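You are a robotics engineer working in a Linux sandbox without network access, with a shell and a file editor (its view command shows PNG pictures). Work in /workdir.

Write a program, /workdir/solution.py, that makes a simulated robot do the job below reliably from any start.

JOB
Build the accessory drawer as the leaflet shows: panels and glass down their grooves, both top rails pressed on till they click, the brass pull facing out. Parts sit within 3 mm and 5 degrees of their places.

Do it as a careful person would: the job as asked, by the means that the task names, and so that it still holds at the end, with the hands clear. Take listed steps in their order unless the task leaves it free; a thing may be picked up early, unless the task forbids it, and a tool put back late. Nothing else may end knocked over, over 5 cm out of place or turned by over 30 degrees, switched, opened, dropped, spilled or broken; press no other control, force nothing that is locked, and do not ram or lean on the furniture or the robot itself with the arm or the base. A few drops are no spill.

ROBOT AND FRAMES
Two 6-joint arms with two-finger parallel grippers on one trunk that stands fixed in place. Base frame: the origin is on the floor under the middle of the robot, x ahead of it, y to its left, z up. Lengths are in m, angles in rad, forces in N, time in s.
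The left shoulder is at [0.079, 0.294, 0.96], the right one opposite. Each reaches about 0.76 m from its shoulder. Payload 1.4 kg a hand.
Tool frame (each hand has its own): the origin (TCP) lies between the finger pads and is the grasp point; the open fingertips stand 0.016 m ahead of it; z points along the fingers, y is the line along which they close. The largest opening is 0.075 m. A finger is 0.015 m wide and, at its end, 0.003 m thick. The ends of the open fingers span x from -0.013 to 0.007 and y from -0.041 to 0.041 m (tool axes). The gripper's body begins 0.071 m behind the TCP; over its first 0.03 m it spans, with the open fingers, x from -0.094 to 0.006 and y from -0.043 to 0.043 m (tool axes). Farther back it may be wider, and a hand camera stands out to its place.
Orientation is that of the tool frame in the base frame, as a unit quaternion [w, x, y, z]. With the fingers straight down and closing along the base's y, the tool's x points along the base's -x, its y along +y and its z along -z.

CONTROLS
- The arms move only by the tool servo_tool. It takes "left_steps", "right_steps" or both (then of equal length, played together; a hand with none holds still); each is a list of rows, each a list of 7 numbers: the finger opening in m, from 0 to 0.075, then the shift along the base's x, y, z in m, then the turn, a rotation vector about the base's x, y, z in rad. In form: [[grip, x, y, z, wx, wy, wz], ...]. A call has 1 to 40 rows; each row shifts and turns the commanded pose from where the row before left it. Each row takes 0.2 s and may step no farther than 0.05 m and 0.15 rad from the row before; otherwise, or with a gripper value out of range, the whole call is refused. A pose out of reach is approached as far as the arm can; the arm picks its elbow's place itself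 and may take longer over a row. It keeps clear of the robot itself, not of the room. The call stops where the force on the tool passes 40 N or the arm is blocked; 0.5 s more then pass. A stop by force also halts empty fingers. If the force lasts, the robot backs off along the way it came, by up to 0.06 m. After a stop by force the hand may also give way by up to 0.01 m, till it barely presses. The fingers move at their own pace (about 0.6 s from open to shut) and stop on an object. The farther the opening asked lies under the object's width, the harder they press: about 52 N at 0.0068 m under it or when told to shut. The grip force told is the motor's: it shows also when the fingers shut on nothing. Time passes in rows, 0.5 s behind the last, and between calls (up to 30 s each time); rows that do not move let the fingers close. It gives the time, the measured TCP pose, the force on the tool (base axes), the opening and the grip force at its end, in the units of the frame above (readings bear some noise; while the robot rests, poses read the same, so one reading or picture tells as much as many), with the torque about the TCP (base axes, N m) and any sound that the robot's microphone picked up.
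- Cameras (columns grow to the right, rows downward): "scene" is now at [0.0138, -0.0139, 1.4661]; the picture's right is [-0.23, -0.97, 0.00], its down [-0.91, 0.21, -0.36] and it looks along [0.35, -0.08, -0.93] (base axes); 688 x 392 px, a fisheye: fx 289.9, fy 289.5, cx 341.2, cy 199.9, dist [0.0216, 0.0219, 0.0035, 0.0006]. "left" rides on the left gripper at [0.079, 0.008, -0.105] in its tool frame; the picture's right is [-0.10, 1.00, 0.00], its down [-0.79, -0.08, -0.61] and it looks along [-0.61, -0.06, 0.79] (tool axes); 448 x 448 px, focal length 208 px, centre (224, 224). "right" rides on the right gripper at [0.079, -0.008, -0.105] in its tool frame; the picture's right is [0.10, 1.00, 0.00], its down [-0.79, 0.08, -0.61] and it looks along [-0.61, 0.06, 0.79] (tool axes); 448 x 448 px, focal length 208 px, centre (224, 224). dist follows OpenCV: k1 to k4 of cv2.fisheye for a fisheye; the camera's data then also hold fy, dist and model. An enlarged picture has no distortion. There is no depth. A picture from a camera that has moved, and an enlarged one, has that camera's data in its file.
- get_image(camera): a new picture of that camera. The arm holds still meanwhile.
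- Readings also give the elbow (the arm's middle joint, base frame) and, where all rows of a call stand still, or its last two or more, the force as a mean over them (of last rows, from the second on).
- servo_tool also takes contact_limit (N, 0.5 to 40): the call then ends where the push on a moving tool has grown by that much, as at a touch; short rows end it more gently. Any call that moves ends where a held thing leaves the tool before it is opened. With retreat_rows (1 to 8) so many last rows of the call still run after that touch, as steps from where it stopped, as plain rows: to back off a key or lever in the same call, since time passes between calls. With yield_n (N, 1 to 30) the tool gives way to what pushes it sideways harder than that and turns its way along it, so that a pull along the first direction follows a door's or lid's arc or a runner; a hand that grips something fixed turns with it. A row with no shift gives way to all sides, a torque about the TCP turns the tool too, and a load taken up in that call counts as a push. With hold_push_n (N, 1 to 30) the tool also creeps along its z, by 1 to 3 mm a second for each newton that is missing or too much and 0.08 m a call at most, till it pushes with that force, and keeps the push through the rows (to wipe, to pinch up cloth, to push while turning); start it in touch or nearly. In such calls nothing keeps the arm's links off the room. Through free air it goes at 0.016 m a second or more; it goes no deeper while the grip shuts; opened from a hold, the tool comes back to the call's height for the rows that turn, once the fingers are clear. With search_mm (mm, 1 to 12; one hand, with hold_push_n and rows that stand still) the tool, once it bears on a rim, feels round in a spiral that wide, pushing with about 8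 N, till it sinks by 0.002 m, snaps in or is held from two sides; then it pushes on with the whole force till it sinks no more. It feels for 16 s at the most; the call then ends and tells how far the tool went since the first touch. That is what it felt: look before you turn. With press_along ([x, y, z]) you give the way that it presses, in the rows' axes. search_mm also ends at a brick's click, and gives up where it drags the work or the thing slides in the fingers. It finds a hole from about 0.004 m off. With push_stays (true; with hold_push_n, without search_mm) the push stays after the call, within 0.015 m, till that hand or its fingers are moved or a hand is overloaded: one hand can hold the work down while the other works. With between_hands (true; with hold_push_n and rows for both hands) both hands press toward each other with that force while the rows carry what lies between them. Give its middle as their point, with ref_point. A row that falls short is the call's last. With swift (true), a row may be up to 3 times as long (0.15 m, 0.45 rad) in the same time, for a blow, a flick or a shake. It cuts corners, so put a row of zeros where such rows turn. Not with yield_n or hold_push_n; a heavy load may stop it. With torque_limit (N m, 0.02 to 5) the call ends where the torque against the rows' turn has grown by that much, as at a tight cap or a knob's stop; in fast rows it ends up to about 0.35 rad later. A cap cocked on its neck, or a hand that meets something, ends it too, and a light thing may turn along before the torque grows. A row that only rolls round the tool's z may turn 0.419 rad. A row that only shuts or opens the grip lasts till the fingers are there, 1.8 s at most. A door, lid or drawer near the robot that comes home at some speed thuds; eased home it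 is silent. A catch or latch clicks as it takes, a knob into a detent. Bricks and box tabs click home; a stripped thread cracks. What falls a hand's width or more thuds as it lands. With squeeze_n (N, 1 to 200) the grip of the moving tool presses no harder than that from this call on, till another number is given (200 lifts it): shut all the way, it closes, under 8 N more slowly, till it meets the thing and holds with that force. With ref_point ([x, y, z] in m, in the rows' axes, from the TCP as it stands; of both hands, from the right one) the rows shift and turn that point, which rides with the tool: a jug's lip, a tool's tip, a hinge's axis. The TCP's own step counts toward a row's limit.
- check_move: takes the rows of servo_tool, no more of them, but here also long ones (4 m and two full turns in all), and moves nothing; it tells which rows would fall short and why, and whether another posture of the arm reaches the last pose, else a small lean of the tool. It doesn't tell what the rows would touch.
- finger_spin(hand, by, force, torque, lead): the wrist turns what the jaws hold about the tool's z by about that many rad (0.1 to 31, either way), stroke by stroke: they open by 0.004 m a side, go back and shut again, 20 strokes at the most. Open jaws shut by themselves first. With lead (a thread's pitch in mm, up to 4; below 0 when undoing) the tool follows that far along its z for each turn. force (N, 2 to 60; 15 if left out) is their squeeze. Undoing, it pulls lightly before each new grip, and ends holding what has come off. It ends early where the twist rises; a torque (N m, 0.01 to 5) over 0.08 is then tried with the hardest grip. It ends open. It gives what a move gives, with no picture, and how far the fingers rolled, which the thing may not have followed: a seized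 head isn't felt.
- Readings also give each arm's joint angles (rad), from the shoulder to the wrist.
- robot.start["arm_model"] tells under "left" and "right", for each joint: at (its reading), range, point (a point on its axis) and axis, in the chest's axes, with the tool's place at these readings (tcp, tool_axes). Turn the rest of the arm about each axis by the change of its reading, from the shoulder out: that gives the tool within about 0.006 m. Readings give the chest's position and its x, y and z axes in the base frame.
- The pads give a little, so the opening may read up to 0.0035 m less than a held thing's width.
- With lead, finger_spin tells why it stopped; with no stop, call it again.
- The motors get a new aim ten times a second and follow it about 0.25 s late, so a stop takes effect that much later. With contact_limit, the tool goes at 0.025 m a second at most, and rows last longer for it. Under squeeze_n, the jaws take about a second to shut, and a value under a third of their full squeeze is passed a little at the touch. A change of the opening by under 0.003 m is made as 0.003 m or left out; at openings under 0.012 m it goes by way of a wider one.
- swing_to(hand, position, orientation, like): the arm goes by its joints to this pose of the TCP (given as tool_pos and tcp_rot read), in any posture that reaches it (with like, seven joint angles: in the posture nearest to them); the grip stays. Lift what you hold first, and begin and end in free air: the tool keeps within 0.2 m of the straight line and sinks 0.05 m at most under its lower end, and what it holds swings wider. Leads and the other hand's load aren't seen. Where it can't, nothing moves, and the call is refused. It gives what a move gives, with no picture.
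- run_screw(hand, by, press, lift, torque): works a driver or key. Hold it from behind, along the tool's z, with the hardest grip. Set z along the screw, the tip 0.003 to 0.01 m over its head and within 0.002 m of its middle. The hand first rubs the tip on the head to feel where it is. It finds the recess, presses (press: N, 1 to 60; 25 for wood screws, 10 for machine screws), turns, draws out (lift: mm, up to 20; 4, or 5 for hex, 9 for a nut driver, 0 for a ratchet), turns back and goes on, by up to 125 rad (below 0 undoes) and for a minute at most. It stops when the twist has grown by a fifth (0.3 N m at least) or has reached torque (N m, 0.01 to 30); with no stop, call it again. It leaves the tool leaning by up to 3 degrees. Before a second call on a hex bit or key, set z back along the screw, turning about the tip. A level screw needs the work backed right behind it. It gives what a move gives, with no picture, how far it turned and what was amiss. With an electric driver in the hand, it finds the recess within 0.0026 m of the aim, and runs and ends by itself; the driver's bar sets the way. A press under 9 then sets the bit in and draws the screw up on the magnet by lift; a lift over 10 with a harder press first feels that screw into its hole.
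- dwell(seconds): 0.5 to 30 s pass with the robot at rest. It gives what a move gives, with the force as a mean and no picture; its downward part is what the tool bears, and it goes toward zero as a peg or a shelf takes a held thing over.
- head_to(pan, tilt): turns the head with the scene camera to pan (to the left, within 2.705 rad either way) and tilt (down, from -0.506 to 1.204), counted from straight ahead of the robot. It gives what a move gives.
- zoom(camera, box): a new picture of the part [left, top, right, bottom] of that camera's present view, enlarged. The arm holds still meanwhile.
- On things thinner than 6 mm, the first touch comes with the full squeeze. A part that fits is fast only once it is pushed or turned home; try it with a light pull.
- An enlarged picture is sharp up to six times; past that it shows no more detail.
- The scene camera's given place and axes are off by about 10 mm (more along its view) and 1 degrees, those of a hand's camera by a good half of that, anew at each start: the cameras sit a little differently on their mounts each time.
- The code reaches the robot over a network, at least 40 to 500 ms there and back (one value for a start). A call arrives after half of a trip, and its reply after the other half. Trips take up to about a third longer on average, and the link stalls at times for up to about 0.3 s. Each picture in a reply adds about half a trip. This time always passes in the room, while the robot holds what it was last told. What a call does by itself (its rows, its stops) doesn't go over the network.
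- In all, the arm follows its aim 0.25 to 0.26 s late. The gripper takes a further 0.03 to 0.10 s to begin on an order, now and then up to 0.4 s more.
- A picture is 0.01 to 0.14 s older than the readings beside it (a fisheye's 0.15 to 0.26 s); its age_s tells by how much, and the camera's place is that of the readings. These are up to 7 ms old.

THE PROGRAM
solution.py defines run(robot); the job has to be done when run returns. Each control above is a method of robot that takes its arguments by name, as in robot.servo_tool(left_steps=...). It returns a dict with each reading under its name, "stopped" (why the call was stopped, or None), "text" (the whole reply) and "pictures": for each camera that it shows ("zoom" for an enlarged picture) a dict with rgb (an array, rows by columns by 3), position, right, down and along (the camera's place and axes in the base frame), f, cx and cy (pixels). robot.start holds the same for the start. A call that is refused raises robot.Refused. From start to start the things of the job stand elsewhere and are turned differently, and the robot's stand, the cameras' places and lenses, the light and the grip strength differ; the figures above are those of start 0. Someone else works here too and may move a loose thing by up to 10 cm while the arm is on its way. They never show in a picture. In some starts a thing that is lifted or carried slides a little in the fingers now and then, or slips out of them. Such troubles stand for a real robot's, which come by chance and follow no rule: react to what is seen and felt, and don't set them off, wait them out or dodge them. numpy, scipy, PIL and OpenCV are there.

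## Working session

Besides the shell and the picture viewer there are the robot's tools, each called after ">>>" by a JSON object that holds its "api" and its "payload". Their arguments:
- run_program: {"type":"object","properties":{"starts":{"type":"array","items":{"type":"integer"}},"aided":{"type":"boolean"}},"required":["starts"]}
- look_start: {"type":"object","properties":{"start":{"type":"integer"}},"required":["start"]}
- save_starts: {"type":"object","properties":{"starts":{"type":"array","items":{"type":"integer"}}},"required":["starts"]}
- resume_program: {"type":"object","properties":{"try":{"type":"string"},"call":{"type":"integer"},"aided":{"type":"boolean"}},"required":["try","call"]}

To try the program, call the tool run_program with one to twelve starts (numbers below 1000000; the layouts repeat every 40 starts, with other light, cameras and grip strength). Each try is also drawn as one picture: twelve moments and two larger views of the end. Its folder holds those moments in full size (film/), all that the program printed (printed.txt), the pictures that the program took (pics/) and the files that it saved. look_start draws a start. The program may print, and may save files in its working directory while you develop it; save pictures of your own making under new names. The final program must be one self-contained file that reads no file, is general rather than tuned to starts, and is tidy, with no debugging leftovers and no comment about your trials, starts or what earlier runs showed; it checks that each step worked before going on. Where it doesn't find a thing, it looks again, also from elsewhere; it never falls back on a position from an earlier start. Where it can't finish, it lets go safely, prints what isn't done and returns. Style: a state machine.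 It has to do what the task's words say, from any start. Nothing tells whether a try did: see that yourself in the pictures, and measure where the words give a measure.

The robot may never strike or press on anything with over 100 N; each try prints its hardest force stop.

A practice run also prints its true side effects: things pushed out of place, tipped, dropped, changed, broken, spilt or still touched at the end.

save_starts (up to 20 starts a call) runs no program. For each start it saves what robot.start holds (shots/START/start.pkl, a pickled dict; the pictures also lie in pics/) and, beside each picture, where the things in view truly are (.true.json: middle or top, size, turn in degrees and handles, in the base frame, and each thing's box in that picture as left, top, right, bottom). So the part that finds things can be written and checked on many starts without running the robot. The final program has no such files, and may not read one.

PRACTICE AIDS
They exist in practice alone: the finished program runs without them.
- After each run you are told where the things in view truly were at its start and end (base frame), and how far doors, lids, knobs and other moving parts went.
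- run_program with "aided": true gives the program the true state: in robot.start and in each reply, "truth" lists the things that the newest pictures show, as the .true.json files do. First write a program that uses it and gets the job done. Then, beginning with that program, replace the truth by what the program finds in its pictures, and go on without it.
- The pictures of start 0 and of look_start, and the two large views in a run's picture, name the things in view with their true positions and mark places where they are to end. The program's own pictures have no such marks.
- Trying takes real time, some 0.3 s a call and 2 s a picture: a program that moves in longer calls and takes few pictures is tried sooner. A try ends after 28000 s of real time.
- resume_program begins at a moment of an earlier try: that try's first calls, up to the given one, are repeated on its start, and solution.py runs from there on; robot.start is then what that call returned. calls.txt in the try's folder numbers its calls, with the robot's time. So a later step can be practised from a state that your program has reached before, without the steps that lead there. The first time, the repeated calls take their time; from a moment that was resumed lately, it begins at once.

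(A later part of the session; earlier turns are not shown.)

```bash
cd /workdir && cat src/a_geom.py src/b_vision.py
```

```text
"""Builds the accessory drawer: back, sides, glass, top rails, brass pull.

Every part has an edge model that is fitted to the pictures of the head and hand
cameras. A part is carried to just above its place, steered in by sight from two
sides, lowered, and checked again after the hand has left it.
"""
from functools import cached_property
from itertools import cycle, islice, product

import cv2
import numpy as np
from scipy.optimize import least_squares
from scipy.spatial.transform import Rotation

MM = 0.001
DEG = np.pi / 180
HANDS = ('left', 'right')
BOARD_TOP = 0.748
WIDEST = 0.075


# ---------------------------------------------------------------- poses

def rot(vector):
    return cv2.Rodrigues(np.asarray(vector, float).reshape(3))[0]


def rot_x(angle):
    return rot([angle, 0, 0])


def rot_y(angle):
    return rot([0, angle, 0])


def rot_z(angle):
    return rot([0, 0, angle])


def rotvec(matrix):
    return Rotation.from_matrix(matrix).as_rotvec()


def pose(turn=np.eye(3), place=(0, 0, 0)):
    out = np.eye(4)
    out[:3, :3] = turn
    out[:3, 3] = place
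    return out


def shift(x=0.0, y=0.0, z=0.0):
    return pose(place=(x, y, z))


def spot(x, y, z, yaw=0):
    """A level pose, from millimetres and degrees."""
    return pose(rot_z(yaw * DEG), np.array([x, y, z]) * MM)


def raised(frames, height):
    return shift(z=height) @ frames


def drawn_back(tools, distance, along_fingers):
    return tools @ shift(z=-distance) if along_fingers else raised(tools, distance)


def flat_pose(x, y, yaw, z=BOARD_TOP):
    return pose(rot_z(yaw), (x, y, z))


def inv(frame):
    return np.linalg.inv(frame)


def from_twist(twist):
    return pose(rot(twist[:3]), twist[3:])


def to_twist(frame):
    return np.r_[rotvec(frame[:3, :3]), frame[:3, 3]]


def twist_map(frame):
    """Takes a small twist of the parent to the same twist in this frame's own axes."""
    lever = np.eye(6)
    lever[3:, :3] = np.cross(np.eye(3), frame[:3, 3]).T
    return np.kron(np.eye(2), frame[:3, :3].T) @ lever


def between(start, end, share):
    return start @ from_twist(share * to_twist(inv(start) @ end))


def apply(frame, points):
    return points @ np.swapaxes(frame[..., :3, :3], -1, -2) + frame[..., None, :3, 3]


def yaw_of(frame):
    return np.arctan2(frame[..., 1, 0], frame[..., 0, 0])


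def near(one, other, degrees, millimetres):
    twist = to_twist(inv(one) @ other)
    return norm(twist[:3]) < degrees * DEG and norm(twist[3:]) < millimetres * MM


def norm(vectors):
    return np.linalg.norm(vectors, axis=-1)


def spread(degrees, millimetres):
    """Covariance of a pose from its standard deviations about and along its axes."""
    deviations = np.r_[np.ones(3) * degrees * DEG, np.ones(3) * millimetres * MM]
    return np.diag(deviations ** 2 + 1e-14)


def tool_turn(yaw, lean):
    """Fingers down, leaning by `lean` toward the heading `yaw`."""
    return rot_z(yaw) @ rot_y(np.pi - lean)


# ---------------------------------------------------------------- shapes (in mm)

def rectangle(x0, x1, y0, y1, z):
    return [(x0, y0, z), (x1, y0, z), (x1, y1, z), (x0, y1, z)]


def block(x0, x1, y0, y1, z0, z1):
    return np.array(rectangle(x0, x1, y0, y1, z0) + rectangle(x0, x1, y0, y1, z1), float)


def chain(points):
    return list(zip(points[:-1], points[1:]))


def loop(points):
    return chain(list(points) + [points[0]])


def prism_lines(near, far):
    return loop(near) + loop(far) + list(zip(near, far))


def block_lines(corners):
    return prism_lines(corners[:4], corners[4:])


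def points_along(lines, step):
    """Points on the lines, the lines' directions there, and a rank to thin them by."""
    lines = np.array(lines, float).reshape(-1, 2, 3)
    way = lines[:, 1] - lines[:, 0]
    counts = np.ceil(norm(way) / step).astype(int)
    line = np.repeat(np.arange(len(lines)), counts)
    index = np.arange(len(line))
    share = (index - (np.cumsum(counts) - counts)[line] + 0.5) / counts[line]
    return ((lines[line, 0] + way[line] * share[:, None]) * MM,
            way[line] / norm(way[line])[:, None], index * 0.618034 % 1)


class Shape:
    """Convex blocks that hide and obstruct, and the edges that show in pictures."""
    FACES = np.array([(0, 1, 2), (4, 5, 6), (0, 1, 5), (1, 2, 6), (2, 3, 7), (3, 0, 4)])

    def __init__(self, blocks, lines=(), tint=None, clear=False, coarse=8):
        self.corners = np.array(blocks, float) * MM
        a, b, c = np.moveaxis(self.corners[:, self.FACES], 2, 0)
        normal = np.cross(b - a, c - a)
        outward = np.sign((normal * (a - self.corners.mean(1, keepdims=True))).sum(2))
        normal *= (outward / norm(normal))[..., None]
        self.planes = np.concatenate([normal, -(normal * a).sum(2, keepdims=True)], 2)
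        self.points, self.tangents, self.rank = points_along(lines, 1)
        every = self.corners.reshape(-1, 3)
        ribs = points_along([line for b in blocks for line in block_lines(b)], coarse)[0]
        self.hull = np.unique(np.vstack([ribs, every]).round(4), axis=0)
        self.half = every.max(0)
        self.box = block(*np.c_[every.min(0), every.max(0)].ravel())
        self.tint = tint
        self.clear = clear


GREEN = np.array([-60.0, 60.0, 0.0])
AMBER = np.array([15.0, 0.0, -15.0])
DARK = np.array([-15.0, -15.0, -15.0])
FLOOR_TOP, POST_TOP, PIN_TOP, PANEL_HALF, RACK_TOP = 16, 88, 97, 35.6, 13.6
HOLES = (-104, 104)


def post_parts(groove):
    """Blocks and lines of a corner post, measured inward from the drawer's corner."""
    side, lead, mouth = 4.4, 1.5, POST_TOP - 5
    blocks = [block(9, 13, 4, 8, POST_TOP, PIN_TOP)]
    for extra, top in ((0, mouth), (lead, POST_TOP)):
        a, b = side + extra, groove + extra
        blocks += [block(0, 16.4 - extra, 0, 16.4 - extra, 1, top), block(0, 22, 0, 11 - b, 1, top),
                   block(0, 11 - a, 0, 22, 1, top), block(11 + a, 22, 11 + b, 22, 1, top)]
    a, b, core = side + lead, groove + lead, 16.4 - lead
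    outline = [(0, 0), (22, 0), (22, 11 - b), (core, 11 - b), (core, core), (11 - a, core), (11 - a, 22), (0, 22)]
    lines = loop([(x, y, POST_TOP) for x, y in outline]) + loop(rectangle(11 + a, 22, 11 + b, 22, POST_TOP))
    lines += [((x, y, FLOOR_TOP), (x, y, POST_TOP)) for x in (0, 22) for y in (0, 22)]
    for s in (-1, 1):
        lines += [((22, 11 + s * groove, FLOOR_TOP), (22, 11 + s * groove, mouth)),
                  ((11 + s * side, 22, FLOOR_TOP), (11 + s * side, 22, mouth))]
    return np.array(blocks), np.array(lines, float)


def drawer_shape():
    blocks = [block(-149.8, 149.8, -109.8, 109.8, 0, FLOOR_TOP - 0.2)]
    lines = loop(blocks[0][4:]) + loop(rectangle(-149.8, 149.8, -109.8, 109.8, 0.7))
    lines += loop(rectangle(-126, 126, -86, 86, FLOOR_TOP + 0.4))
    for sy, groove in ((1, 4.4), (-1, 2.3)):
        for sx in (1, -1):
            for whole, piece in zip((blocks, lines), post_parts(groove)):
                whole += list(piece * [-sx, -sy, 1] + [150 * sx, 110 * sy, 0])
    return Shape(blocks, lines)


def board_shape():
    fittings = [block(-278, -222, -138, -134, 0, 16)]
    for x, half, places in ((215, 2, (-90, 90)), (280, 4, (-90, 90)), (-215, 4, (-30, 90)), (-280, 4, (-30, 90))):
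        fittings += [block(x + s * (half + 0.8), x + s * (half + 6.6), y - 7.8, y + 7.8, 0, RACK_TOP)
                     for y in places for s in (-1, 1)]
    fittings += [block(x - 19.8, x + 19.8, y - 6.8, y + 6.8, 0, 8) for x in (-355, 355) for y in (-60, 60)]
    lines = loop(rectangle(-437.5, 437.5, -167.5, 167.5, 0.2)) + [line for b in fittings for line in block_lines(b)]
    return Shape([block(-440, 440, -170, 170, -8, 0)] + fittings, lines, coarse=50)


def table_shape():
    return Shape([block(140, 1200, -1200, 1200, 600, 740)], coarse=500)


def trunk_shape():
    return Shape([block(-200, 150, -430, 430, 600, 872), block(-100, 70, -80, 80, 872, 1400)], coarse=500)


def backdrop_shape():
    """The clothes and the leaflet behind the board."""
    return Shape([block(-500, 500, 195, 600, -8, 87), block(190, 700, 225, 600, -8, 260)], coarse=500)


def panel_shape(half):
    body = block(-half, half, -4, 4, -PANEL_HALF, PANEL_HALF)
    lines = [line for y in (-4, 4) for s in (-1, 1) for line in (
        ((2 - half, y, s * PANEL_HALF), (half - 2, y, s * PANEL_HALF)),
        ((s * half, y, 2 - PANEL_HALF), (s * half, y, PANEL_HALF - 2)))]
    return Shape([body], lines + lines[1::2])


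def glass_shape():
    top, notch = PANEL_HALF, PANEL_HALF - 6
    outline = [(-133, -top), (133, -top), (133, top), (27.5, top),
               (24.5, notch), (-24.5, notch), (-27.5, top), (-133, top)]
    blocks = [block(-133, 133, -2, 2, -top, notch)] + [block(27.5 * s, 133 * s, -2, 2, 0, top) for s in (-1, 1)]
    return Shape(blocks, prism_lines(*([(x, y, z) for x, z in outline] for y in (-2, 2))), GREEN, clear=True)


def rail_shape():
    body = block(-109.9, 109.9, -10.9, 10.9, -5.9, 5.9)
    lines = block_lines(body)
    lines += [line for line in lines if line[0][0] == line[1][0]]
    for x in HOLES:
        for z in (-6, 6):
            lines += loop([(x + 3.3 * np.cos(a), 3.3 * np.sin(a), z) for a in np.arange(24) * np.pi / 12]) * 6
    return Shape([body], lines, AMBER)


def pull_shape():
    outline = [(-12.4, -4.7), (-12.25, 8.75), (12.25, 8.75), (12.4, -9), (10.9, -9), (9.2, -6.6), (9.2, 5.4),
               (4.6, 5.4), (4.6, -6.6), (2.9, -9), (1.2, -9), (1.2, 5.4), (-9.5, 5.4), (-9.5, -4.7)]
    near, far = ([(x, y, z) for y, z in outline] for x in (-24, 24))
    blocks = [block(-24, 24, y0, y1, z, 9) for y0, y1, z in (
        (-12.5, 12.5, 5.4), (-12.5, -9.5, -4.7), (1.2, 4.6, -6.6), (9.2, 12.5, -6.6), (1.2, 2.9, -9), (10.9, 12.5, -9))]
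    return Shape(blocks, loop(near) + loop(far) + list(zip(near[:4], far[:4])), AMBER)


def finger_shape(side):
    levels = [(15.8, -5, 2.6), (4, -16, 4.7), (-11.3, -25.8, 7.45), (-41, -45, 19.8), (-55, -100, 25), (-70, -100, 25)]
    cuts = [rectangle(back, 6, 0, side * thick, z) for z, back, thick in levels]
    outline = [(6, side * thick, z) for z, _, thick in levels[3::-1]] + [(6, 0, 15.8)]
    outline += [(back, 0, z) for z, back, _ in levels[:4]]
    return Shape([np.array(a + b, float) for a, b in chain(cuts)], chain(outline), DARK, coarse=12)


def palm_shape():
    return Shape([block(-100, 7, -50, 50, -94, -65), block(-72, -16, -28, 28, -195, -94),
                  block(-16, 82, -14, 14, -128, -117)], coarse=20)


class Body:
    """A frame whose pose is estimated, perhaps riding on another and with a shape."""

    def __init__(self, shape=None, parent=None, frame=np.eye(4)):
        self.shape = shape
        self.parent = parent
        self.expect(frame, spread(0, 0))

    def expect(self, frame, cov):
        """Set what is believed of the pose before the next pictures are fitted."""
        self.local = self.prior = frame
        self.cov = self.prior_cov = cov

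    def loosen(self, cov):
        self.expect(self.local, self.cov + cov)

    def attach(self, parent):
        frame = self.world if parent is None else inv(parent.world) @ self.world
        self.parent = parent
        self.expect(frame, self.cov)

    def rides_on(self, other):
        return self is other or (self.parent is not None and self.parent.rides_on(other))

    @property
    def world(self):
        return self.local if self.parent is None else self.parent.world @ self.local

    @property
    def box(self):
        return apply(self.world, self.shape.box)

    @property
    def blocks(self):
        return apply(self.world, self.shape.corners)

    @property
    def hull(self):
        return apply(self.world, self.shape.hull)

    @property
    def planes(self):
        return self.shape.planes @ inv(self.world)


def clearance(points, bodies, margins=0.0, enough=0.05):
    """Least distance, beyond their margins, of each set of points (..., n, 3) from the bodies."""
    flat = points.reshape(-1, 3).astype(np.float32)
    least = np.full(len(flat), enough, np.float32)
    for body in bodies:
        box = body.box
        close = np.flatnonzero(((flat > box.min(0) - enough) & (flat < box.max(0) + enough)).all(1))
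        if len(close):
            spots = flat[close].T
            found = least[close]
            for planes in body.planes.astype(np.float32):
                found = np.minimum(found, (planes[:, :3] @ spots + planes[:, 3:]).max(0))
            least[close] = found
    return (least.reshape(points.shape[:-1]) - margins).min(-1)


# ---------------------------------------------------------------- fitting edge models

def to_pixels(lens, points):
    """Pixel centres of points given in a camera's frame."""
    x, y, z = np.moveaxis(points, -1, 0)
    if lens.get('model') == 'fisheye':
        radius = np.hypot(x, y) + 1e-12
        angle = np.arctan2(radius, z)
        scale = angle * np.polyval([*lens['dist'][::-1], 1], angle ** 2) / radius
    else:
        scale = 1 / np.maximum(z, 1e-3)
    return np.stack([lens['cx'] - 0.5 + lens['f'] * x * scale,
                     lens['cy'] - 0.5 + lens.get('fy', lens['f']) * y * scale], -1)


def told_pose(picture):
    u, _, v = np.linalg.svd(np.c_[picture['right'], picture['down'], picture['along']])
    return pose(u @ v, picture['position'])


def sample(image, pixels):
    pixels = pixels.astype(np.float32)
    return cv2.remap(image, pixels[..., 0], pixels[..., 1], cv2.INTER_LINEAR, borderMode=cv2.BORDER_REPLICATE)


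def ray_hits(eye, points, planes, reach=1.0, shrink=0.3 * MM):
    """Whether the rays from the eye through the points enter a block before `reach`."""
    hit = np.zeros(len(points), bool)
    rays = (points - eye).T.astype(np.float32)
    for faces in planes:
        rate = faces[:, :3].astype(np.float32) @ rays + np.float32(1e-12)
        at = -(faces[:, :3] @ eye + faces[:, 3] + shrink).astype(np.float32)[:, None] / rate
        enter = np.where(rate < 0, at, 0).max(0)
        hit |= enter < np.minimum(np.where(rate > 0, at, reach).min(0), reach)
    return hit


class View:
    """One picture and the camera that took it."""

    def __init__(self, picture, camera):
        self.lens = picture
        self.camera = camera
        self.image = cv2.GaussianBlur(np.asarray(picture['rgb'], np.float32), (0, 0), 0.8)
        self.size = np.array(self.image.shape[1::-1])
        self.slopes = [cv2.Scharr(self.image, -1, dx, 1 - dx) / 32 for dx in (1, 0)]
        lit = self.image[::3, ::3].max(2) < 250
        self.grain = 0.5 + 2 * np.median(np.r_[norm(self.slopes[0][::3, ::3])[lit], 0.5])

    def project(self, points):
        local = apply(inv(self.camera.world), points)
        return to_pixels(self.lens, local), local[..., 2]

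    def frames(self, pixels, depth):
        return (depth > 0.03) & (pixels > 3).all(-1) & (pixels < self.size - 4).all(-1)

    def blocks_in_sight(self, bodies):
        found = [np.zeros((0, 6, 4))]
        for body in bodies:
            pixels, depth = self.project(body.blocks)
            outside = (pixels < 0).all(1).any(1) | (pixels > self.size).all(1).any(1) | (depth < 0).all(1)
< truncated lines 411-459 >
...2gradient=True) > 0
        facing = np.angle(cv2.blur(doubled.real, (3, 3)) + 1j * cv2.blur(doubled.imag, (3, 3)))
        maps = []
        for k in range(8):
            mask = edges & (np.cos(facing - np.float32(k * np.pi / 4)) > 0.8)
            labels = cv2.distanceTransformWithLabels(np.uint8(~mask), cv2.DIST_L2, 5, labelType=cv2.DIST_LABEL_PIXEL)[1]
            labels[[0, -1]] = labels[:, [0, -1]] = 0
            maps.append(np.complex64(np.r_[1e4, np.argwhere(mask) @ [1j, 1]])[labels])
        return np.array(maps)

    def to_edge(self, spots, facing):
        """The way from each spot to the nearest edge that faces as given; pixels are complex numbers here."""
        x, y = (np.clip(part + 0.5, 0, size - 1).astype(int) for part, size in zip((spots.real, spots.imag), self.size))
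        return self.nearest_edges[facing, y, x] - spots

    def covers(self, body, pixels):
        lens, frame = self.lens, self.camera.world
        rays = np.c_[(pixels + 0.5 - [lens['cx'], lens['cy']]) / lens['f'], np.ones(len(pixels))]
        return ray_hits(frame[:3, 3], apply(frame, rays), body.planes, 5.0, 0.0)


class Fit:
    """Moves uncertain poses until the edges of the bodies lie on those in the views.

    A guess is a change of all unknown poses, counted in their standard deviations.
    """
    TRUST = 0.15

    def __init__(self, views, bodies, unknowns, scenery):
        self.views, self.bodies, self.unknowns, self.scenery = views, bodies, unknowns, scenery
        self.roots = [np.linalg.cholesky(u.prior_cov) for u in unknowns]
        self.size = 6 * len(unknowns)
        self.random = np.random.default_rng(0)
        self.labels = np.zeros((0, 2), int)
        self.matched = np.zeros(0)

    @property
    def moved(self):
        return np.concatenate([np.linalg.solve(root, to_twist(inv(u.prior) @ u.local))
                               for u, root in zip(self.unknowns, self.roots)])

    def move(self, guess):
        for unknown, root, own in zip(self.unknowns, self.roots, guess.reshape(-1, 6)):
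            unknown.local = unknown.prior @ from_twist(root @ own)

    def support(self, bodies=None, views=None):
        """Share of the edge points that found an edge."""
        chosen = (np.isin(self.labels[:, 0], [self.views.index(view) for view in views or self.views])
                  & np.isin(self.labels[:, 1], [self.bodies.index(body) for body in bodies or self.bodies]))
        return self.matched[chosen].sum() / (chosen.sum() + 3)

    def merit(self):
        return self.support() - 0.001 * (self.moved ** 2).sum()

    def refine(self, *widths):
        for width in (*widths, 0.0, 0.0):
            self.improve(width)
        return self

    def search(self, enough=0.9):
        """Settle on the nearest good fit; if it leaves much unexplained, try farther ones."""
        merit, best = self.refine(1.0, 0.25).merit(), self.moved
        if merit > enough:
            return self
        self.move(np.zeros(self.size))
        for width in (1.0, 0.5, 0.5):
            before = merit
            for guess in self.leaps(width):
                self.move(guess)
                if self.refine(0.25, 0.08).merit() > merit:
                    merit, best = self.merit(), self.moved
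            self.move(best)
            if merit > enough or (width < 1 and merit < before + 0.02):
                break
        return self.refine()

    def slope(self, view, body, points, directions):
        """How far the points go along these directions in the picture for each part of a guess."""
        frame = view.camera.world
        local = apply(inv(frame), points)
        zoom = view.lens['f'] / local[:, 2]
        rate = np.c_[directions, -(directions * local[:, :2]).sum(1) / local[:, 2]] * zoom[:, None] @ frame[:3, :3].T
        columns = []
        for unknown, root in zip(self.unknowns, self.roots):
            sign = body.rides_on(unknown) * 1.0 - view.camera.rides_on(unknown)
            pull = rate @ unknown.world[:3, :3]
            columns.append(sign * np.c_[np.cross(apply(inv(unknown.world), points), pull), pull] @ root)
        return np.hstack(columns), np.hypot(0.7, 0.2 * MM * zoom)

    def gather(self, step, most, columns_of):
        """For all edge points: their slope across the edge, their slack, and the given columns."""
        found = {}
        for (v, view), (b, body) in product(enumerate(self.views), enumerate(self.bodies)):
            points, pixels, normals = view.edge_points(body, self.scenery, step, most)
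            if len(points):
                slope, slack = self.slope(view, body, points, normals)
                found[v, b] = (slope, slack, *columns_of(view, body, points, pixels, normals, norm(slope), slack))
        self.labels = np.repeat(list(found), [len(rows[0]) for rows in found.values()], 0).reshape(-1, 2)
        self.matched = np.zeros(len(self.labels))
        return [np.concatenate(column).astype(np.float32) for column in zip(*found.values())]

    def scatter(self, count):
        return self.random.normal(size=(count, self.size)) * self.random.uniform(0.4, 1.5, (count, 1))

    def pulled(self, guesses, slope, grip, miss):
        """The guesses after one step toward edges that hold each point with `grip` and lie `miss` away."""
        exact = slope.astype(float)
        products = (exact[:, :, None] * exact[:, None]).reshape(len(slope), -1)
        stiffness = self.TRUST * (grip @ products).reshape(-1, self.size, self.size) + np.eye(self.size)
        force = self.TRUST * (grip * miss) @ exact - guesses
        return guesses + np.linalg.solve(stiffness, force[..., None])[..., 0], stiffness

    def best_of(self, guesses, scores, count):
        return guesses[np.argsort((guesses ** 2).sum(1) - 4 * self.TRUST * scores)[:count]]

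    def improve(self, width):
        """Look for edges across the model's edges, `width` standard deviations wide, and move onto them."""
        def columns_of(view, body, points, pixels, normals, sway, slack):
            return view.edges_near(body, pixels, normals, np.minimum(3 * width * sway + 4 * slack, 150), 6 if width else 2)

        columns = self.gather(*((7, 150) if width else (4, 400)), columns_of)
        if not columns:
            return
        slope, slack, offset, weight = columns
        offset, weight = offset.T[:, None].copy(), weight.T[:, None].copy()
        start = self.moved

        def closeness(guesses, blur, rows=slice(None)):
            scale = np.hypot(slack[rows], np.float32(blur * width) * norm(slope[rows]))
            miss = offset[..., rows] - (guesses - start).astype(np.float32) @ slope[rows].T
            return 1 / (1 + (miss / scale) ** 2), miss, scale

        def scores(guesses, blur, stride=1):
            rows = slice(None, None, stride)
            return (weight[..., rows] * closeness(guesses, blur, rows)[0]).max(0).sum(1) * stride

        guesses = start[None]
        if width:
            tries = start + width * self.scatter(3000)
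            guesses = np.vstack([guesses, self.best_of(tries, scores(tries, 0.15, len(slope) // 200 + 1), 60)])
        for blur, count in ((0.2, 61), (0.15, 61), (0.1, 40), (0.07, 24), (0.05, 16), (0.03, 12), (0.02, 8), (0.01, 1)):
            close, miss, scale = closeness(guesses, blur)
            grip = weight * (close / scale) ** 2 + 1e-12
            guesses, stiffness = self.pulled(guesses, slope, grip.sum(0), (grip * miss).sum(0) / grip.sum(0))
            guesses = self.best_of(guesses, scores(guesses, blur), count)
        self.matched = ((abs(closeness(guesses, 0)[1]) < 1.6 * slack) & (weight > 0.15)).any(0)[0]
        self.move(guesses[0])
        cov = inv(stiffness[0])
        for k, (unknown, root) in enumerate(zip(self.unknowns, self.roots)):
            unknown.cov = root @ cov[6 * k:6 * k + 6, 6 * k:6 * k + 6] @ root.T

    def leaps(self, width):
        """A few unlike guesses, from all that the doubts allow, that bring the model near edges of its own direction."""
        def columns_of(view, body, points, pixels, normals, sway, slack):
            ways = [self.slope(view, body, points, np.tile(axis, (len(points), 1)))[0] for axis in np.eye(2)]
            return pixels, normals, np.stack(ways, 1)

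        start = self.moved
        columns = self.gather(9, 110 // len(self.views), columns_of)
        if not columns:
            return []
        slope, slack, pixels, normals, ways = columns
        facing = np.round(np.arctan2(normals[:, 1], normals[:, 0]) * 8 / np.pi).astype(int) % 8
        shares = [self.labels[:, 0] == v for v in range(len(self.views))]
        pixels, normals = pixels @ np.complex64([1, 1j]), normals @ np.complex64([1, -1j])
        ways = ways.reshape(-1, self.size).T

        def closeness(guesses, blur):
            spots = pixels + ((guesses - start).astype(np.float32) @ ways).view(np.complex64)
            gaps = np.hstack([view.to_edge(spots[:, own], facing[own]) for view, own in zip(self.views, shares)])
            scale = np.hypot(1.5 * slack, np.float32(blur * width) * norm(slope))
            return 1 / (1 + (gaps.real ** 2 + gaps.imag ** 2) / scale ** 2), gaps, scale

        def best(guesses, blur, count):
            scores = np.concatenate([closeness(some, blur)[0].sum(1) for some in np.array_split(guesses, 8)])
            return self.best_of(guesses, 4 * scores, count)

        def unlike(guesses, count):
            shifts, kept = guesses @ (slope / slack[:, None]).T, []
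            while len(guesses) and len(kept) < count:
                kept.append(guesses[0])
                far = ((shifts - shifts[0]) ** 2).mean(1) > 9
                guesses, shifts = guesses[far], shifts[far]
            return np.array(kept)

        leaders, tries = start[None], start + width * self.scatter(6000)
        for _ in range(3):
            guesses = best(tries, 0.15, 200)
            for blur in (0.3, 0.2, 0.2, 0.15, 0.1, 0.1, 0.05):
                close, gaps, scale = closeness(guesses, blur)
                guesses = self.pulled(guesses, slope, 4 * (close / scale) ** 2, (gaps * normals).real)[0]
            leaders = unlike(best(np.vstack([leaders, guesses]), 0.0, None), 10)
            tries = np.repeat(leaders, 200, 0) + 0.5 * width * self.scatter(200 * len(leaders))
        return leaders[:3]


class Plan:
    """Pictures laid onto a level plane, to search a whole area for an outline."""

    def __init__(self, views, height, area, cell):
        self.xs, self.ys = (np.arange(low, high, cell) for low, high in area)
        self.cell, self.height = cell, height
        grid = np.stack(np.meshgrid(self.xs, self.ys, [height], indexing='ij'), -1)[:, :, 0]
        self.colour = np.zeros(grid.shape, np.float32)
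        self.slopes = np.zeros((2, *grid.shape), np.float32)
        inside = np.full(grid.shape[:2], 3.0)
        for view in views:
            pixels, depth = view.project(grid)
            blur = max(0.3, 0.4 * cell * view.lens['f'] / np.median(depth))
            colour = sample(cv2.GaussianBlur(view.image, (0, 0), blur), pixels)
            border = np.minimum(pixels, view.size - pixels).min(2)
            better = (border > inside) & (depth > 0)
            inside[better], self.colour[better] = border[better], colour[better]
            for axis in (0, 1):
                self.slopes[axis][better] = cv2.Scharr(np.log(colour + 20), -1, axis, 1 - axis)[better] / 32

    def blank(self, eye, blocks):
        """Wipe out what the eye sees of these blocks."""
        mask = np.zeros(self.colour.shape[:2], np.uint8)
        for corners in blocks:
            shadow = eye + (corners - eye) * (self.height - eye[2]) / (corners[:, 2:] - eye[2])
            cells = (shadow[:, 1::-1] - [self.ys[0], self.xs[0]]) / self.cell
            cv2.fillConvexPoly(mask, cv2.convexHull(np.round(cells).astype(np.int32)), 1)
        self.slopes[:, cv2.dilate(mask, np.ones((3, 3), np.uint8)) > 0] = 0

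    def edge_maps(self, tint):
        """For sixteen outward directions, how much each cell looks like such a border."""
        maps = []
        for angle in np.arange(16) * np.pi / 8:
            across = self.slopes[0] * np.cos(angle) + self.slopes[1] * np.sin(angle)
            lengthwise = norm(self.slopes[1] * np.cos(angle) - self.slopes[0] * np.sin(angle))
            edge = norm(across) ** 2 / (norm(across) ** 2 + 0.07 ** 2 + 6 * lengthwise ** 2)
            edge *= 0.75 - 0.25 * np.tanh(across @ tint)
            maps.append(cv2.GaussianBlur(edge.astype(np.float32), (0, 0), 0.7))
        return maps

    def hole_map(self):
        """How much each cell looks like a small dark spot, or lies near one."""
        light = np.log(self.colour[..., 0] + 20)
        ring = np.round(5 * MM / self.cell * np.array([rot_z(a)[:2, 0] for a in np.arange(8) * np.pi / 4]))
        depth = np.min([np.roll(light, step, (0, 1)) for step in ring.astype(int)], 0) - light
        depth *= self.slopes.any((0, 3))
        return cv2.GaussianBlur(cv2.dilate(np.clip(3 * depth, 0, 1), np.ones((3, 3))), (0, 0), 1)

    def tint_map(self, tint):
        return np.tanh(self.colour @ tint / (self.colour.sum(2) + 30) / 3)

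    def find(self, half, tint, yaws, count, cue=0, spots=()):
        """Best places (x, y, yaw) of a rectangle whose sides show and end at its corners, with the cue at these spots."""
        probes = [(np.array([x, y, 0]), None, 5) for x, y in spots]
        for side, (depth, span) in enumerate([half, half[::-1]] * 2):
            turn, weight = rot_z(side * np.pi / 2), np.sqrt(span)
            inner = np.linspace(-0.85, 0.85, int(1.5 * weight) + 1) * span
            probes += [(turn @ [depth, at, 0], 4 * side, weight / len(inner)) for at in inner]
            probes += [(turn @ [depth, s * (span + beyond), 0], 4 * side, -weight / 10)
                       for s in (-1, 1) for beyond in (10, 20)]
        pad = int((np.hypot(*half) + 30) * MM / self.cell)
        maps = [np.pad(m, pad) for m in self.edge_maps(tint) + [cue * self.slopes.any((0, 3))]]
        rows, columns = self.colour.shape[:2]
        best, best_yaw = np.zeros((2, rows, columns), np.float32)
        for yaw in yaws:
            score, turn = np.zeros((rows, columns), np.float32), rot_z(yaw) * MM / self.cell
            for point, facing, weight in probes:
                i, j = np.round((turn @ point)[:2]).astype(int) + pad
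                layer = maps[-1 if facing is None else (facing + round(yaw * 8 / np.pi)) % 16]
                score += np.float32(weight) * layer[i:i + rows, j:j + columns]
            best_yaw[score > best] = yaw
            best = np.maximum(best, score)
        places = []
        for _ in range(count):
            i, j = np.unravel_index(best.argmax(), best.shape)
            places.append((self.xs[i], self.ys[j], best_yaw[i, j]))
            cv2.circle(best, (int(j), int(i)), int(min(20, half[0] / 2) * MM / self.cell), 0, -1)
        return places
```

```bash
cd /workdir && sed -n 55,115p src/b_vision.py && cat src/c_arm.py src/e_move.py
```

```text
        return (depth > 0.03) & (pixels > 3).all(-1) & (pixels < self.size - 4).all(-1)

    def blocks_in_sight(self, bodies):
        found = [np.zeros((0, 6, 4))]
        for body in bodies:
            pixels, depth = self.project(body.blocks)
            outside = (pixels < 0).all(1).any(1) | (pixels > self.size).all(1).any(1) | (depth < 0).all(1)
            found.append(body.planes[~outside])
        return np.concatenate(found)

    def shows(self, points, bodies):
        """Which of the points are in the picture and not hidden by the bodies."""
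        seen = self.frames(*self.project(points))
        seen[seen] = ~ray_hits(self.camera.world[:3, 3], points[seen], self.blocks_in_sight(bodies))
        return seen

    def edge_points(self, body, scenery, step, most):
        """Visible points on a body's edges: place, pixel, normal in the picture."""
        frame = body.world
        points = apply(frame, body.shape.points)
        pixels, depth = self.project(points)
        along = self.project(points + body.shape.tangents @ frame[:3, :3].T * MM)[0] - pixels
        density = np.minimum(norm(along) / step, 1) * self.frames(pixels, depth)
        keep = body.shape.rank < density * min(1, 2 * most / (density.sum() + 1))
        keep[keep] = self.shows(points[keep], [b for b in scenery if b is not body and not b.shape.clear] + [body])
        along = along[keep] / norm(along[keep])[:, None]
        return points[keep], pixels[keep], along[:, ::-1] * [-1, 1]

    def edges_near(self, body, pixels, normals, reach, count):
        """Offsets along each normal at which the picture has an edge, and how well each suits."""
        steps = np.arange(-np.ceil(reach.max()) - 3, np.ceil(reach.max()) + 4)
        tangents = normals[:, ::-1] * [1, -1]
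        line = pixels[:, None] + normals[:, None] * steps[:, None]
        gx, gy = (sum(sample(slope, line + k * tangents[:, None]) for k in (-2, 0, 2)) / 3 for slope in self.slopes)
        nx, ny = normals.T.astype(np.float32)[..., None, None]
        across, lengthwise = norm(gx * nx + gy * ny), norm(gx * ny - gy * nx)[:, 3:-3]
        before, peak, after = across[:, 2:-4], across[:, 3:-3], across[:, 4:-2]
        weight = peak ** 2 / (peak ** 2 + self.grain ** 2 + 6 * lengthwise ** 2)
        weight *= (peak >= before) & (peak > after) & (weight > 0.3) & (abs(steps[3:-3]) <= reach[:, None])
        if body.shape.tint is not None:
            colour = sample(self.image, line)
            tint = colour @ body.shape.tint / (colour.sum(2) + 30)
            inward = self.covers(body, pixels + 3 * normals) * 1.0 - self.covers(body, pixels - 3 * normals)
            suits = 0.65 + 0.55 * np.tanh((tint[:, 6:] - tint[:, :-6]) * inward[:, None])
            weight = weight * np.maximum(suits, 0.1 if body.shape.clear else 0.55)
        offset = steps[3:-3] + 0.5 * (before - after) / np.minimum(before - 2 * peak + after, -1e-3)
        best = np.argsort(-weight, 1)[:, :count]
        return np.take_along_axis(offset, best, 1), np.take_along_axis(weight, best, 1)

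    @cached_property
    def nearest_edges(self):
        """For eight directions and for every pixel, the nearest edge pixel that faces that way."""
        gx, gy = self.slopes
        doubled = (gx * gx - gy * gy + 2j * gx * gy).sum(2)
        way = 20 * np.sqrt(doubled)
        edges = cv2.Canny(way.real.astype(np.int16), way.imag.astype(np.int16), 25 * self.grain, 50 * self.grain, L2gradient=True) > 0
        facing = np.angle(cv2.blur(doubled.real, (3, 3)) + 1j * cv2.blur(doubled.imag, (3, 3)))
        maps = []
        for k in range(8):
            mask = edges & (np.cos(facing - np.float32(k * np.pi / 4)) > 0.8)
            labels = cv2.distanceTransformWithLabels(np.uint8(~mask), cv2.DIST_L2, 5, labelType=cv2.DIST_LABEL_PIXEL)[1]
# ---------------------------------------------------------------- arms

class Arm:
    """Kinematics of one arm, and how its true pose differs from its readings."""
    JOINTS = [0, 1, 3, 4, 5, 6]
    DRIFT = spread(0.7, 2.0)

    def __init__(self, name, start):
        self.name = name
        self.side = 1 if name == 'left' else -1
        self.measure_links(start['arm_model'][name], np.array(start['chest position']))
        self.hand = Body(palm_shape())
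        self.fingers = [Body(finger_shape(s), self.hand) for s in (1, -1)]
        self.lens = start['pictures'][name]
        self.camera = Body(Shape([block(-12, 12, -12, 12, -26, -2)], coarse=12), self.hand)
        self.camera.expect(inv(self.told(start)) @ told_pose(self.lens), spread(0.5, [4, 4, 8]))
        sizes = zip(self.lengths / MM, (45, 38, 40), (45, 38, 90))
        self.links = [Body(Shape([block(-back, half, -half, half, -30, length + 35)], coarse=40))
                      for length, half, back in sizes]
        self.bodies = [self.hand, self.camera] + self.fingers + self.links
        self.error = np.zeros(24)
        self.error_cov = np.diag(np.r_[(np.array([0.5, 0.6, 0.6, 1.5, 1.5, 2.0]) * DEG) ** 2,
                                       np.diag(spread([0.2, 0.2, 0.8], [7, 7, 1.5])), np.diag(spread(1.5, 3)), np.diag(self.DRIFT)])
        self.angles = self.solve(self.told(start))
        self.load = None
        self.grip = WIDEST
        self.update(start)
        self.aim = self.tool

    def measure_links(self, model, chest):
        points, axes = np.array(model['point']) + chest, np.array(model['axis'])
        tool = pose(np.array(model['tool_axes']).T, model['tcp'] + chest)
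        wrist = points[6] + axes[6] * ((points[5] - points[6]) @ axes[6])
        self.base = np.r_[points[0, :2], points[1, 2]]
        self.shoulder = norm(points[1, :2] - points[0, :2])
        self.lengths = norm(np.diff([points[1], points[3], points[4], wrist], axis=0))
        self.wrist = apply(inv(tool), wrist[None])[0]
        angles = self.solve(tool)
        signs = np.sign((axes[self.JOINTS] * self.jacobian(angles)[:3].T).sum(1))
        room = (np.array(model['range']) - np.array(model['at'])[:, None])[self.JOINTS]
        self.limits = np.sort(angles[:, None] + signs[:, None] * room, 1)
        self.limits[2, 0] = 0.3

    def told(self, reading):
        w, x, y, z = reading[self.name + '_tcp_rot']
        return pose(Rotation.from_quat([x, y, z, w]).as_matrix(), reading[self.name + '_tool_pos'])

    def solve(self, tools):
        """Joint angles that give these tool poses."""
        turn = tools[..., :3, :3]
        x, y, z = np.moveaxis(tools[..., :3, 3] + turn @ self.wrist - self.base, -1, 0)
        heading = np.arctan2(y, x)
        c, s = np.cos(heading), np.sin(heading)
        across = c[..., None] * turn[..., 1, :] - s[..., None] * turn[..., 0, :]
        pitch = np.arctan2(c * turn[..., 0, 2] + s * turn[..., 1, 2], turn[..., 2, 2]) % (2 * np.pi)
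        upper, fore, last = self.lengths
        out, up = np.hypot(x, y) - self.shoulder - last * np.sin(pitch), z - last * np.cos(pitch)
        elbow = np.arccos(np.clip((out ** 2 + up ** 2 - upper ** 2 - fore ** 2) / (2 * upper * fore), -1, 1))
        shoulder = np.arctan2(out, up) - np.arctan2(fore * np.sin(elbow), upper + fore * np.cos(elbow))
        return np.stack([heading, shoulder, elbow, pitch - shoulder - elbow,
                         -np.arcsin(np.clip(across[..., 2], -1, 1)), np.arctan2(across[..., 0], across[..., 1])], -1)

    def joint_frames(self, angles):
        """Frames of the six joints and of the tool."""
        steps = [pose(rot_z(angles[0]), self.base), pose(rot_y(angles[1]), (self.shoulder, 0, 0)),
                 pose(rot_y(angles[2]), (0, 0, self.lengths[0])), pose(rot_y(angles[3]), (0, 0, self.lengths[1])),
                 pose(rot_x(angles[4]), (0, 0, self.lengths[2])), pose(rot_z(angles[5])), shift(*-self.wrist)]
        frames = steps[:1]
        for step in steps[1:]:
            frames.append(frames[-1] @ step)
        return np.array(frames)

    def jacobian(self, angles):
        """Turn and shift of the tool, in base axes, for each joint."""
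        frames = self.joint_frames(angles)
        axes = frames[range(6), :3, [2, 1, 1, 1, 0, 2]]
        return np.vstack([axes.T, np.cross(axes, frames[6, :3, 3] - frames[:6, :3, 3]).T])

    def room(self, angles):
        """How far the joints are from their ends."""
        return np.minimum(angles - self.limits[:, 0], self.limits[:, 1] - angles).min(-1)

    def strain(self, tools):
        """A cost that grows as these tool poses near the end of the arm's reach."""
        room = self.room(self.solve(tools))
        return np.where(room > 0.06, (np.maximum(0.4 - room, 0) / 0.12) ** 2, np.inf)

    def elbow_is_out(self, tool):
        """Whether the elbow keeps away from the trunk at this tool pose."""
        x, y, _ = self.joint_frames(self.solve(tool))[2, :3, 3]
        return x > 0.08 or abs(y) > 0.22

    def within_reach(self, tool):
        """Joint angles for the reading that brings the hand truly nearest to this pose."""
        return self.nearest_angles(self.reading_for(tool))

    def nearest_angles(self, tool):
        """Joint angles for this reading, or for the nearest that the joints allow."""
        angles, bounds = self.solve(tool), (self.limits + [0.02, -0.02]).T
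        if self.room(angles) > 0.02:
            return angles
        return least_squares(lambda tried: to_twist(inv(tool) @ self.tool_at(tried)) * np.repeat([0.15, 1], 3),
                             np.clip(angles, *bounds), bounds=bounds, method='dogbox', max_nfev=8).x

    def tool_at(self, angles):
        return self.joint_frames(angles)[-1]

    def error_map(self, tool):
        """How joint, base, tool and passing errors displace the tool, in its own axes."""
        return np.hstack([twist_map(pose(tool[:3, :3])) @ self.jacobian(self.solve(tool)),
                          twist_map(shift(-0.4, 0, -BOARD_TOP) @ tool), np.eye(6), np.eye(6)])

    def correction(self, tool):
        return from_twist(self.error_map(tool) @ self.error)

    def reading_for(self, tool):
        """The reading at which the hand truly is at this pose."""
        return tool @ inv(self.correction(tool @ inv(self.correction(tool))))

    def update(self, reading):
        self.tool = self.told(reading)
        self.opening = reading[self.name + '_opening']
        self.force = np.array(reading.get(self.name + '_mean force', reading[self.name + '_contact_force']))
        before, self.angles = self.angles, self.solve(self.tool)
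        kept = np.r_[np.ones(18), np.full(6, np.exp(-norm(self.angles - before) / 0.5))]
        self.error = self.error * kept
        self.error_cov = self.error_cov * np.outer(kept, kept)
        self.error_cov[18:, 18:] += self.DRIFT * (1.001 - kept[-1] ** 2)
        for finger, s in zip(self.fingers, (1, -1)):
            finger.local = shift(y=s * self.opening / 2)
        for link, frame in zip(self.links, self.joint_frames(self.angles)[1:]):
            link.local = frame
        self.predict()

    def predict(self):
        effect = self.error_map(self.tool)
        self.hand.expect(self.tool @ self.correction(self.tool), effect @ self.error_cov @ effect.T)

    def loosen(self, cov):
        self.error_cov[18:, 18:] += cov
        self.predict()

    def learn(self):
        """Take the hand's fitted pose into the error model."""
        hand, effect = self.hand, self.error_map(self.tool)
        self.error_cov[18:, 18:] += hand.prior_cov - effect @ self.error_cov @ effect.T
        gain = self.error_cov @ effect.T @ inv(hand.prior_cov)
        self.error = self.error + gain @ (to_twist(inv(self.tool) @ hand.local) - to_twist(inv(self.tool) @ hand.prior))
        self.error_cov = self.error_cov + gain @ (hand.cov - hand.prior_cov) @ gain.T
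        self.error_cov = (self.error_cov + self.error_cov.T) / 2
        self.loosen(0.02 * self.DRIFT)

    def hull(self, opening):
        """Points on the gripper, in the tool's frame."""
        return np.vstack([f.shape.hull + [0, s * opening / 2, 0] for f, s in zip(self.fingers, (1, -1))]
                         + [self.hand.shape.hull, apply(self.camera.local, self.camera.shape.hull)])

    @property
    def laden_hull(self):
        points = self.hull(max(self.opening, self.grip))
        return np.vstack([points, apply(self.load.local, self.load.shape.hull)]) if self.load else points

    def posed(self, angles):
        """The arm's bodies as they would stand at these joint angles."""
        frames = self.joint_frames(angles)
        hand = Body(self.hand.shape, None, frames[-1])
        return ([hand] + [Body(body.shape, hand, body.local) for body in [self.camera] + self.fingers]
                + [Body(link.shape, None, frame) for link, frame in zip(self.links, frames[1:])])

    @property
    def rest_angles(self):
        return np.array([1.25 * self.side, -0.35, 1.85, 1.2, 0.0, 0.0])

    @property
    def parked(self):
        return norm(self.angles - self.rest_angles) < 0.2


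def rows_through(frames, grip, speed):
    """Servo rows that lead through the poses, starting and ending gently."""
    frames = np.array(frames)
    turns = Rotation.from_matrix(frames[:, :3, :3])
    steps = np.maximum(norm(np.diff(frames[:, :3, 3], axis=0)), (turns[1:] * turns[:-1].inv()).magnitude() / 3)
    marks = np.r_[0, np.cumsum(steps + 1e-9)]
    count = int(marks[-1] / (0.2 * speed)) + (4 if marks[-1] > 0.1 * speed else 2)
    pace = np.minimum(np.minimum(np.arange(count) + 1, count - np.arange(count)), 3)
    rows, last = [], frames[0]
    for at in np.interp(np.cumsum(pace) / pace.sum() * marks[-1], marks, np.arange(len(marks))):
        k = min(int(at), len(frames) - 2)
        frame = between(frames[k], frames[k + 1], at - k)
        rows.append([float(v) for v in (grip, *(frame - last)[:3, 3], *rotvec(frame[:3, :3] @ last[:3, :3].T))])
        last = frame
    return rows


# ---------------------------------------------------------------- moving

class Trouble(Exception):
    """A step did not go as expected."""


class Mover:
    """Moves one arm at a time, to poses that are meant truly and not as read."""

    def __init__(self, world):
        self.world = world

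    def send(self, arm, rows, **options):
        for first in range(0, len(rows), 40):
            batch = rows[first:first + 40]
            reply = self.world.robot.servo_tool(**{arm.name + '_steps': batch}, **options)
            self.world.update(reply)
            for row in batch:
                arm.aim = pose(rot(row[4:]) @ arm.aim[:3, :3], arm.aim[:3, 3] + row[1:4])
            if reply['stopped']:
                arm.aim = arm.tool
                raise Trouble('the %s arm was stopped: %s' % (arm.name, reply['stopped']))

    def stand(self, arm, count, **options):
        self.send(arm, [[float(arm.grip), 0, 0, 0, 0, 0, 0]] * count, **options)

    def set_grip(self, arm, opening):
        arm.grip = min(opening, WIDEST)
        self.stand(arm, 2)

    def straight(self, arm, tool, speed=0.06):
        self.send(arm, rows_through([arm.tool, arm.tool_at(arm.within_reach(tool))], arm.grip, speed))

    def rise(self, arm, height, speed=0.06):
        self.straight(arm, raised(arm.hand.world, height), speed)

    def lift_clear(self, arm):
        """Raise the load straight out of whatever stands around it."""
        heights = np.arange(0.035, 0.12, 0.02)
        free = clearance(arm.load.hull + heights[:, None, None] * [0, 0, 1], self.world.obstacles(arm.hand))
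        self.rise(arm, heights[np.minimum(free, 0.008).argmax()])

    def draw_in(self, arm):
        """Bring a load from the table's edge in over the board while it is still low."""
        board = self.world.board.world
        lacking = -0.09 - (inv(board) @ arm.load.world)[1, 3]
        for inward, aside in product(np.arange(min(lacking, 0.1), 0.025, -0.02), (0, 0.04, -0.04, 0.08, -0.08)):
            tools = np.array([shift(*board[:3, :2] @ [aside, inward] * share) @ arm.hand.world for share in np.linspace(0.2, 1, 9)])
            if arm.strain(tools[-1]) < 6 and clearance(apply(tools, arm.laden_hull), self.world.obstacles(arm.hand)).min() > 0.012:
                return self.straight(arm, tools[-1])

    def let_go(self, arm, opening, along_fingers=False):
        """Open the fingers and draw them away."""
        self.relax(arm)
        if arm.load:
            arm.load.attach(None)
        arm.load = None
        self.set_grip(arm, opening)
        above = drawn_back(arm.hand.world, 0.055, along_fingers)
        self.straight(arm, above)
        if not near(above, arm.hand.world, 10, 12):
            self.straight(arm, above)
        arm.aim = arm.tool

    def relax(self, arm):
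        """Take back what the soft arm was told beyond what it touches."""
        if not near(arm.aim, arm.tool, 1, 2):
            self.send(arm, rows_through([arm.aim, arm.tool], arm.grip, 0.06))

    def press(self, arm, force):
        """Push straight down with this force, and ease off again."""
        self.stand(arm, 8, hold_push_n=force, press_along=[0, 0, -1])
        self.stand(arm, 12, hold_push_n=1, press_along=[0, 0, -1])
        arm.aim = arm.tool

    def sweep(self, arm, stops):
        """Readings along a path that is straight in the joints between these stops."""
        return [arm.tool_at(a + (b - a) * share) for a, b in chain(stops)
                for share in np.linspace(0, 1, int(abs(b - a).max() / 0.04) + 2)]

    def lifted(self, arm, angles, height):
        """Stops on the way straight up from these joint angles, until the tool is at this height."""
        tool = arm.tool_at(angles)
        rises = np.arange(height - tool[2, 3], 0, -0.04)[::-1]
        return [angles] + [arm.nearest_angles(raised(tool, rise)) for rise in rises]

    def route(self, arm, angles):
        """Rows that lead to these joint angles over whatever lies between, or None."""
        points = arm.laden_hull
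        obstacles = self.world.obstacles(arm.hand) + self.world.other(arm).bodies
        best = (-np.inf, None)
        for height in BOARD_TOP + np.array([0, 0.08, 0.12, 0.15, 0.18, 0.21, 0.24, 0.28, 0.32]):
            path = self.sweep(arm, self.lifted(arm, arm.angles, height) + self.lifted(arm, angles, height)[::-1])
            truly = np.array([tool @ arm.correction(tool) for tool in path])
            spots = apply(truly, points)
            free = clearance(spots, obstacles)
            wanted = np.min([free[end] + 0.2 * norm((spots - spots[end])[..., :2]).max(1) for end in (0, -1)], 0)
            spare = (free - np.minimum(wanted - 0.004, 0.025)).min()
            if spare > best[0] and free.min() > min(0.004, free[0], free[-1]) - 0.003:
                best = spare, path
            if best[0] >= 0:
                break
        return best[1] and rows_through([arm.tool] + best[1][1:], arm.grip, 0.15 if arm.load else 0.2)

    def can_travel(self, arm, tool):
        """Whether there is a way to this pose on which the robot does not meet itself."""
        rows = self.route(arm, arm.within_reach(tool))
        return rows and 'would meet' not in self.world.robot.check_move(**{arm.name + '_steps': rows[:40]})['text']

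    def travel_to(self, arm, angles):
        rows = self.route(arm, angles)
        if not rows:
            raise Trouble('the %s arm has no free way' % arm.name)
        self.send(arm, rows)
        arm.aim = arm.tool

    def travel(self, arm, tool):
        self.travel_to(arm, arm.within_reach(tool))

    def park(self, arm):
        if not arm.parked:
            self.travel_to(arm, arm.rest_angles)
```

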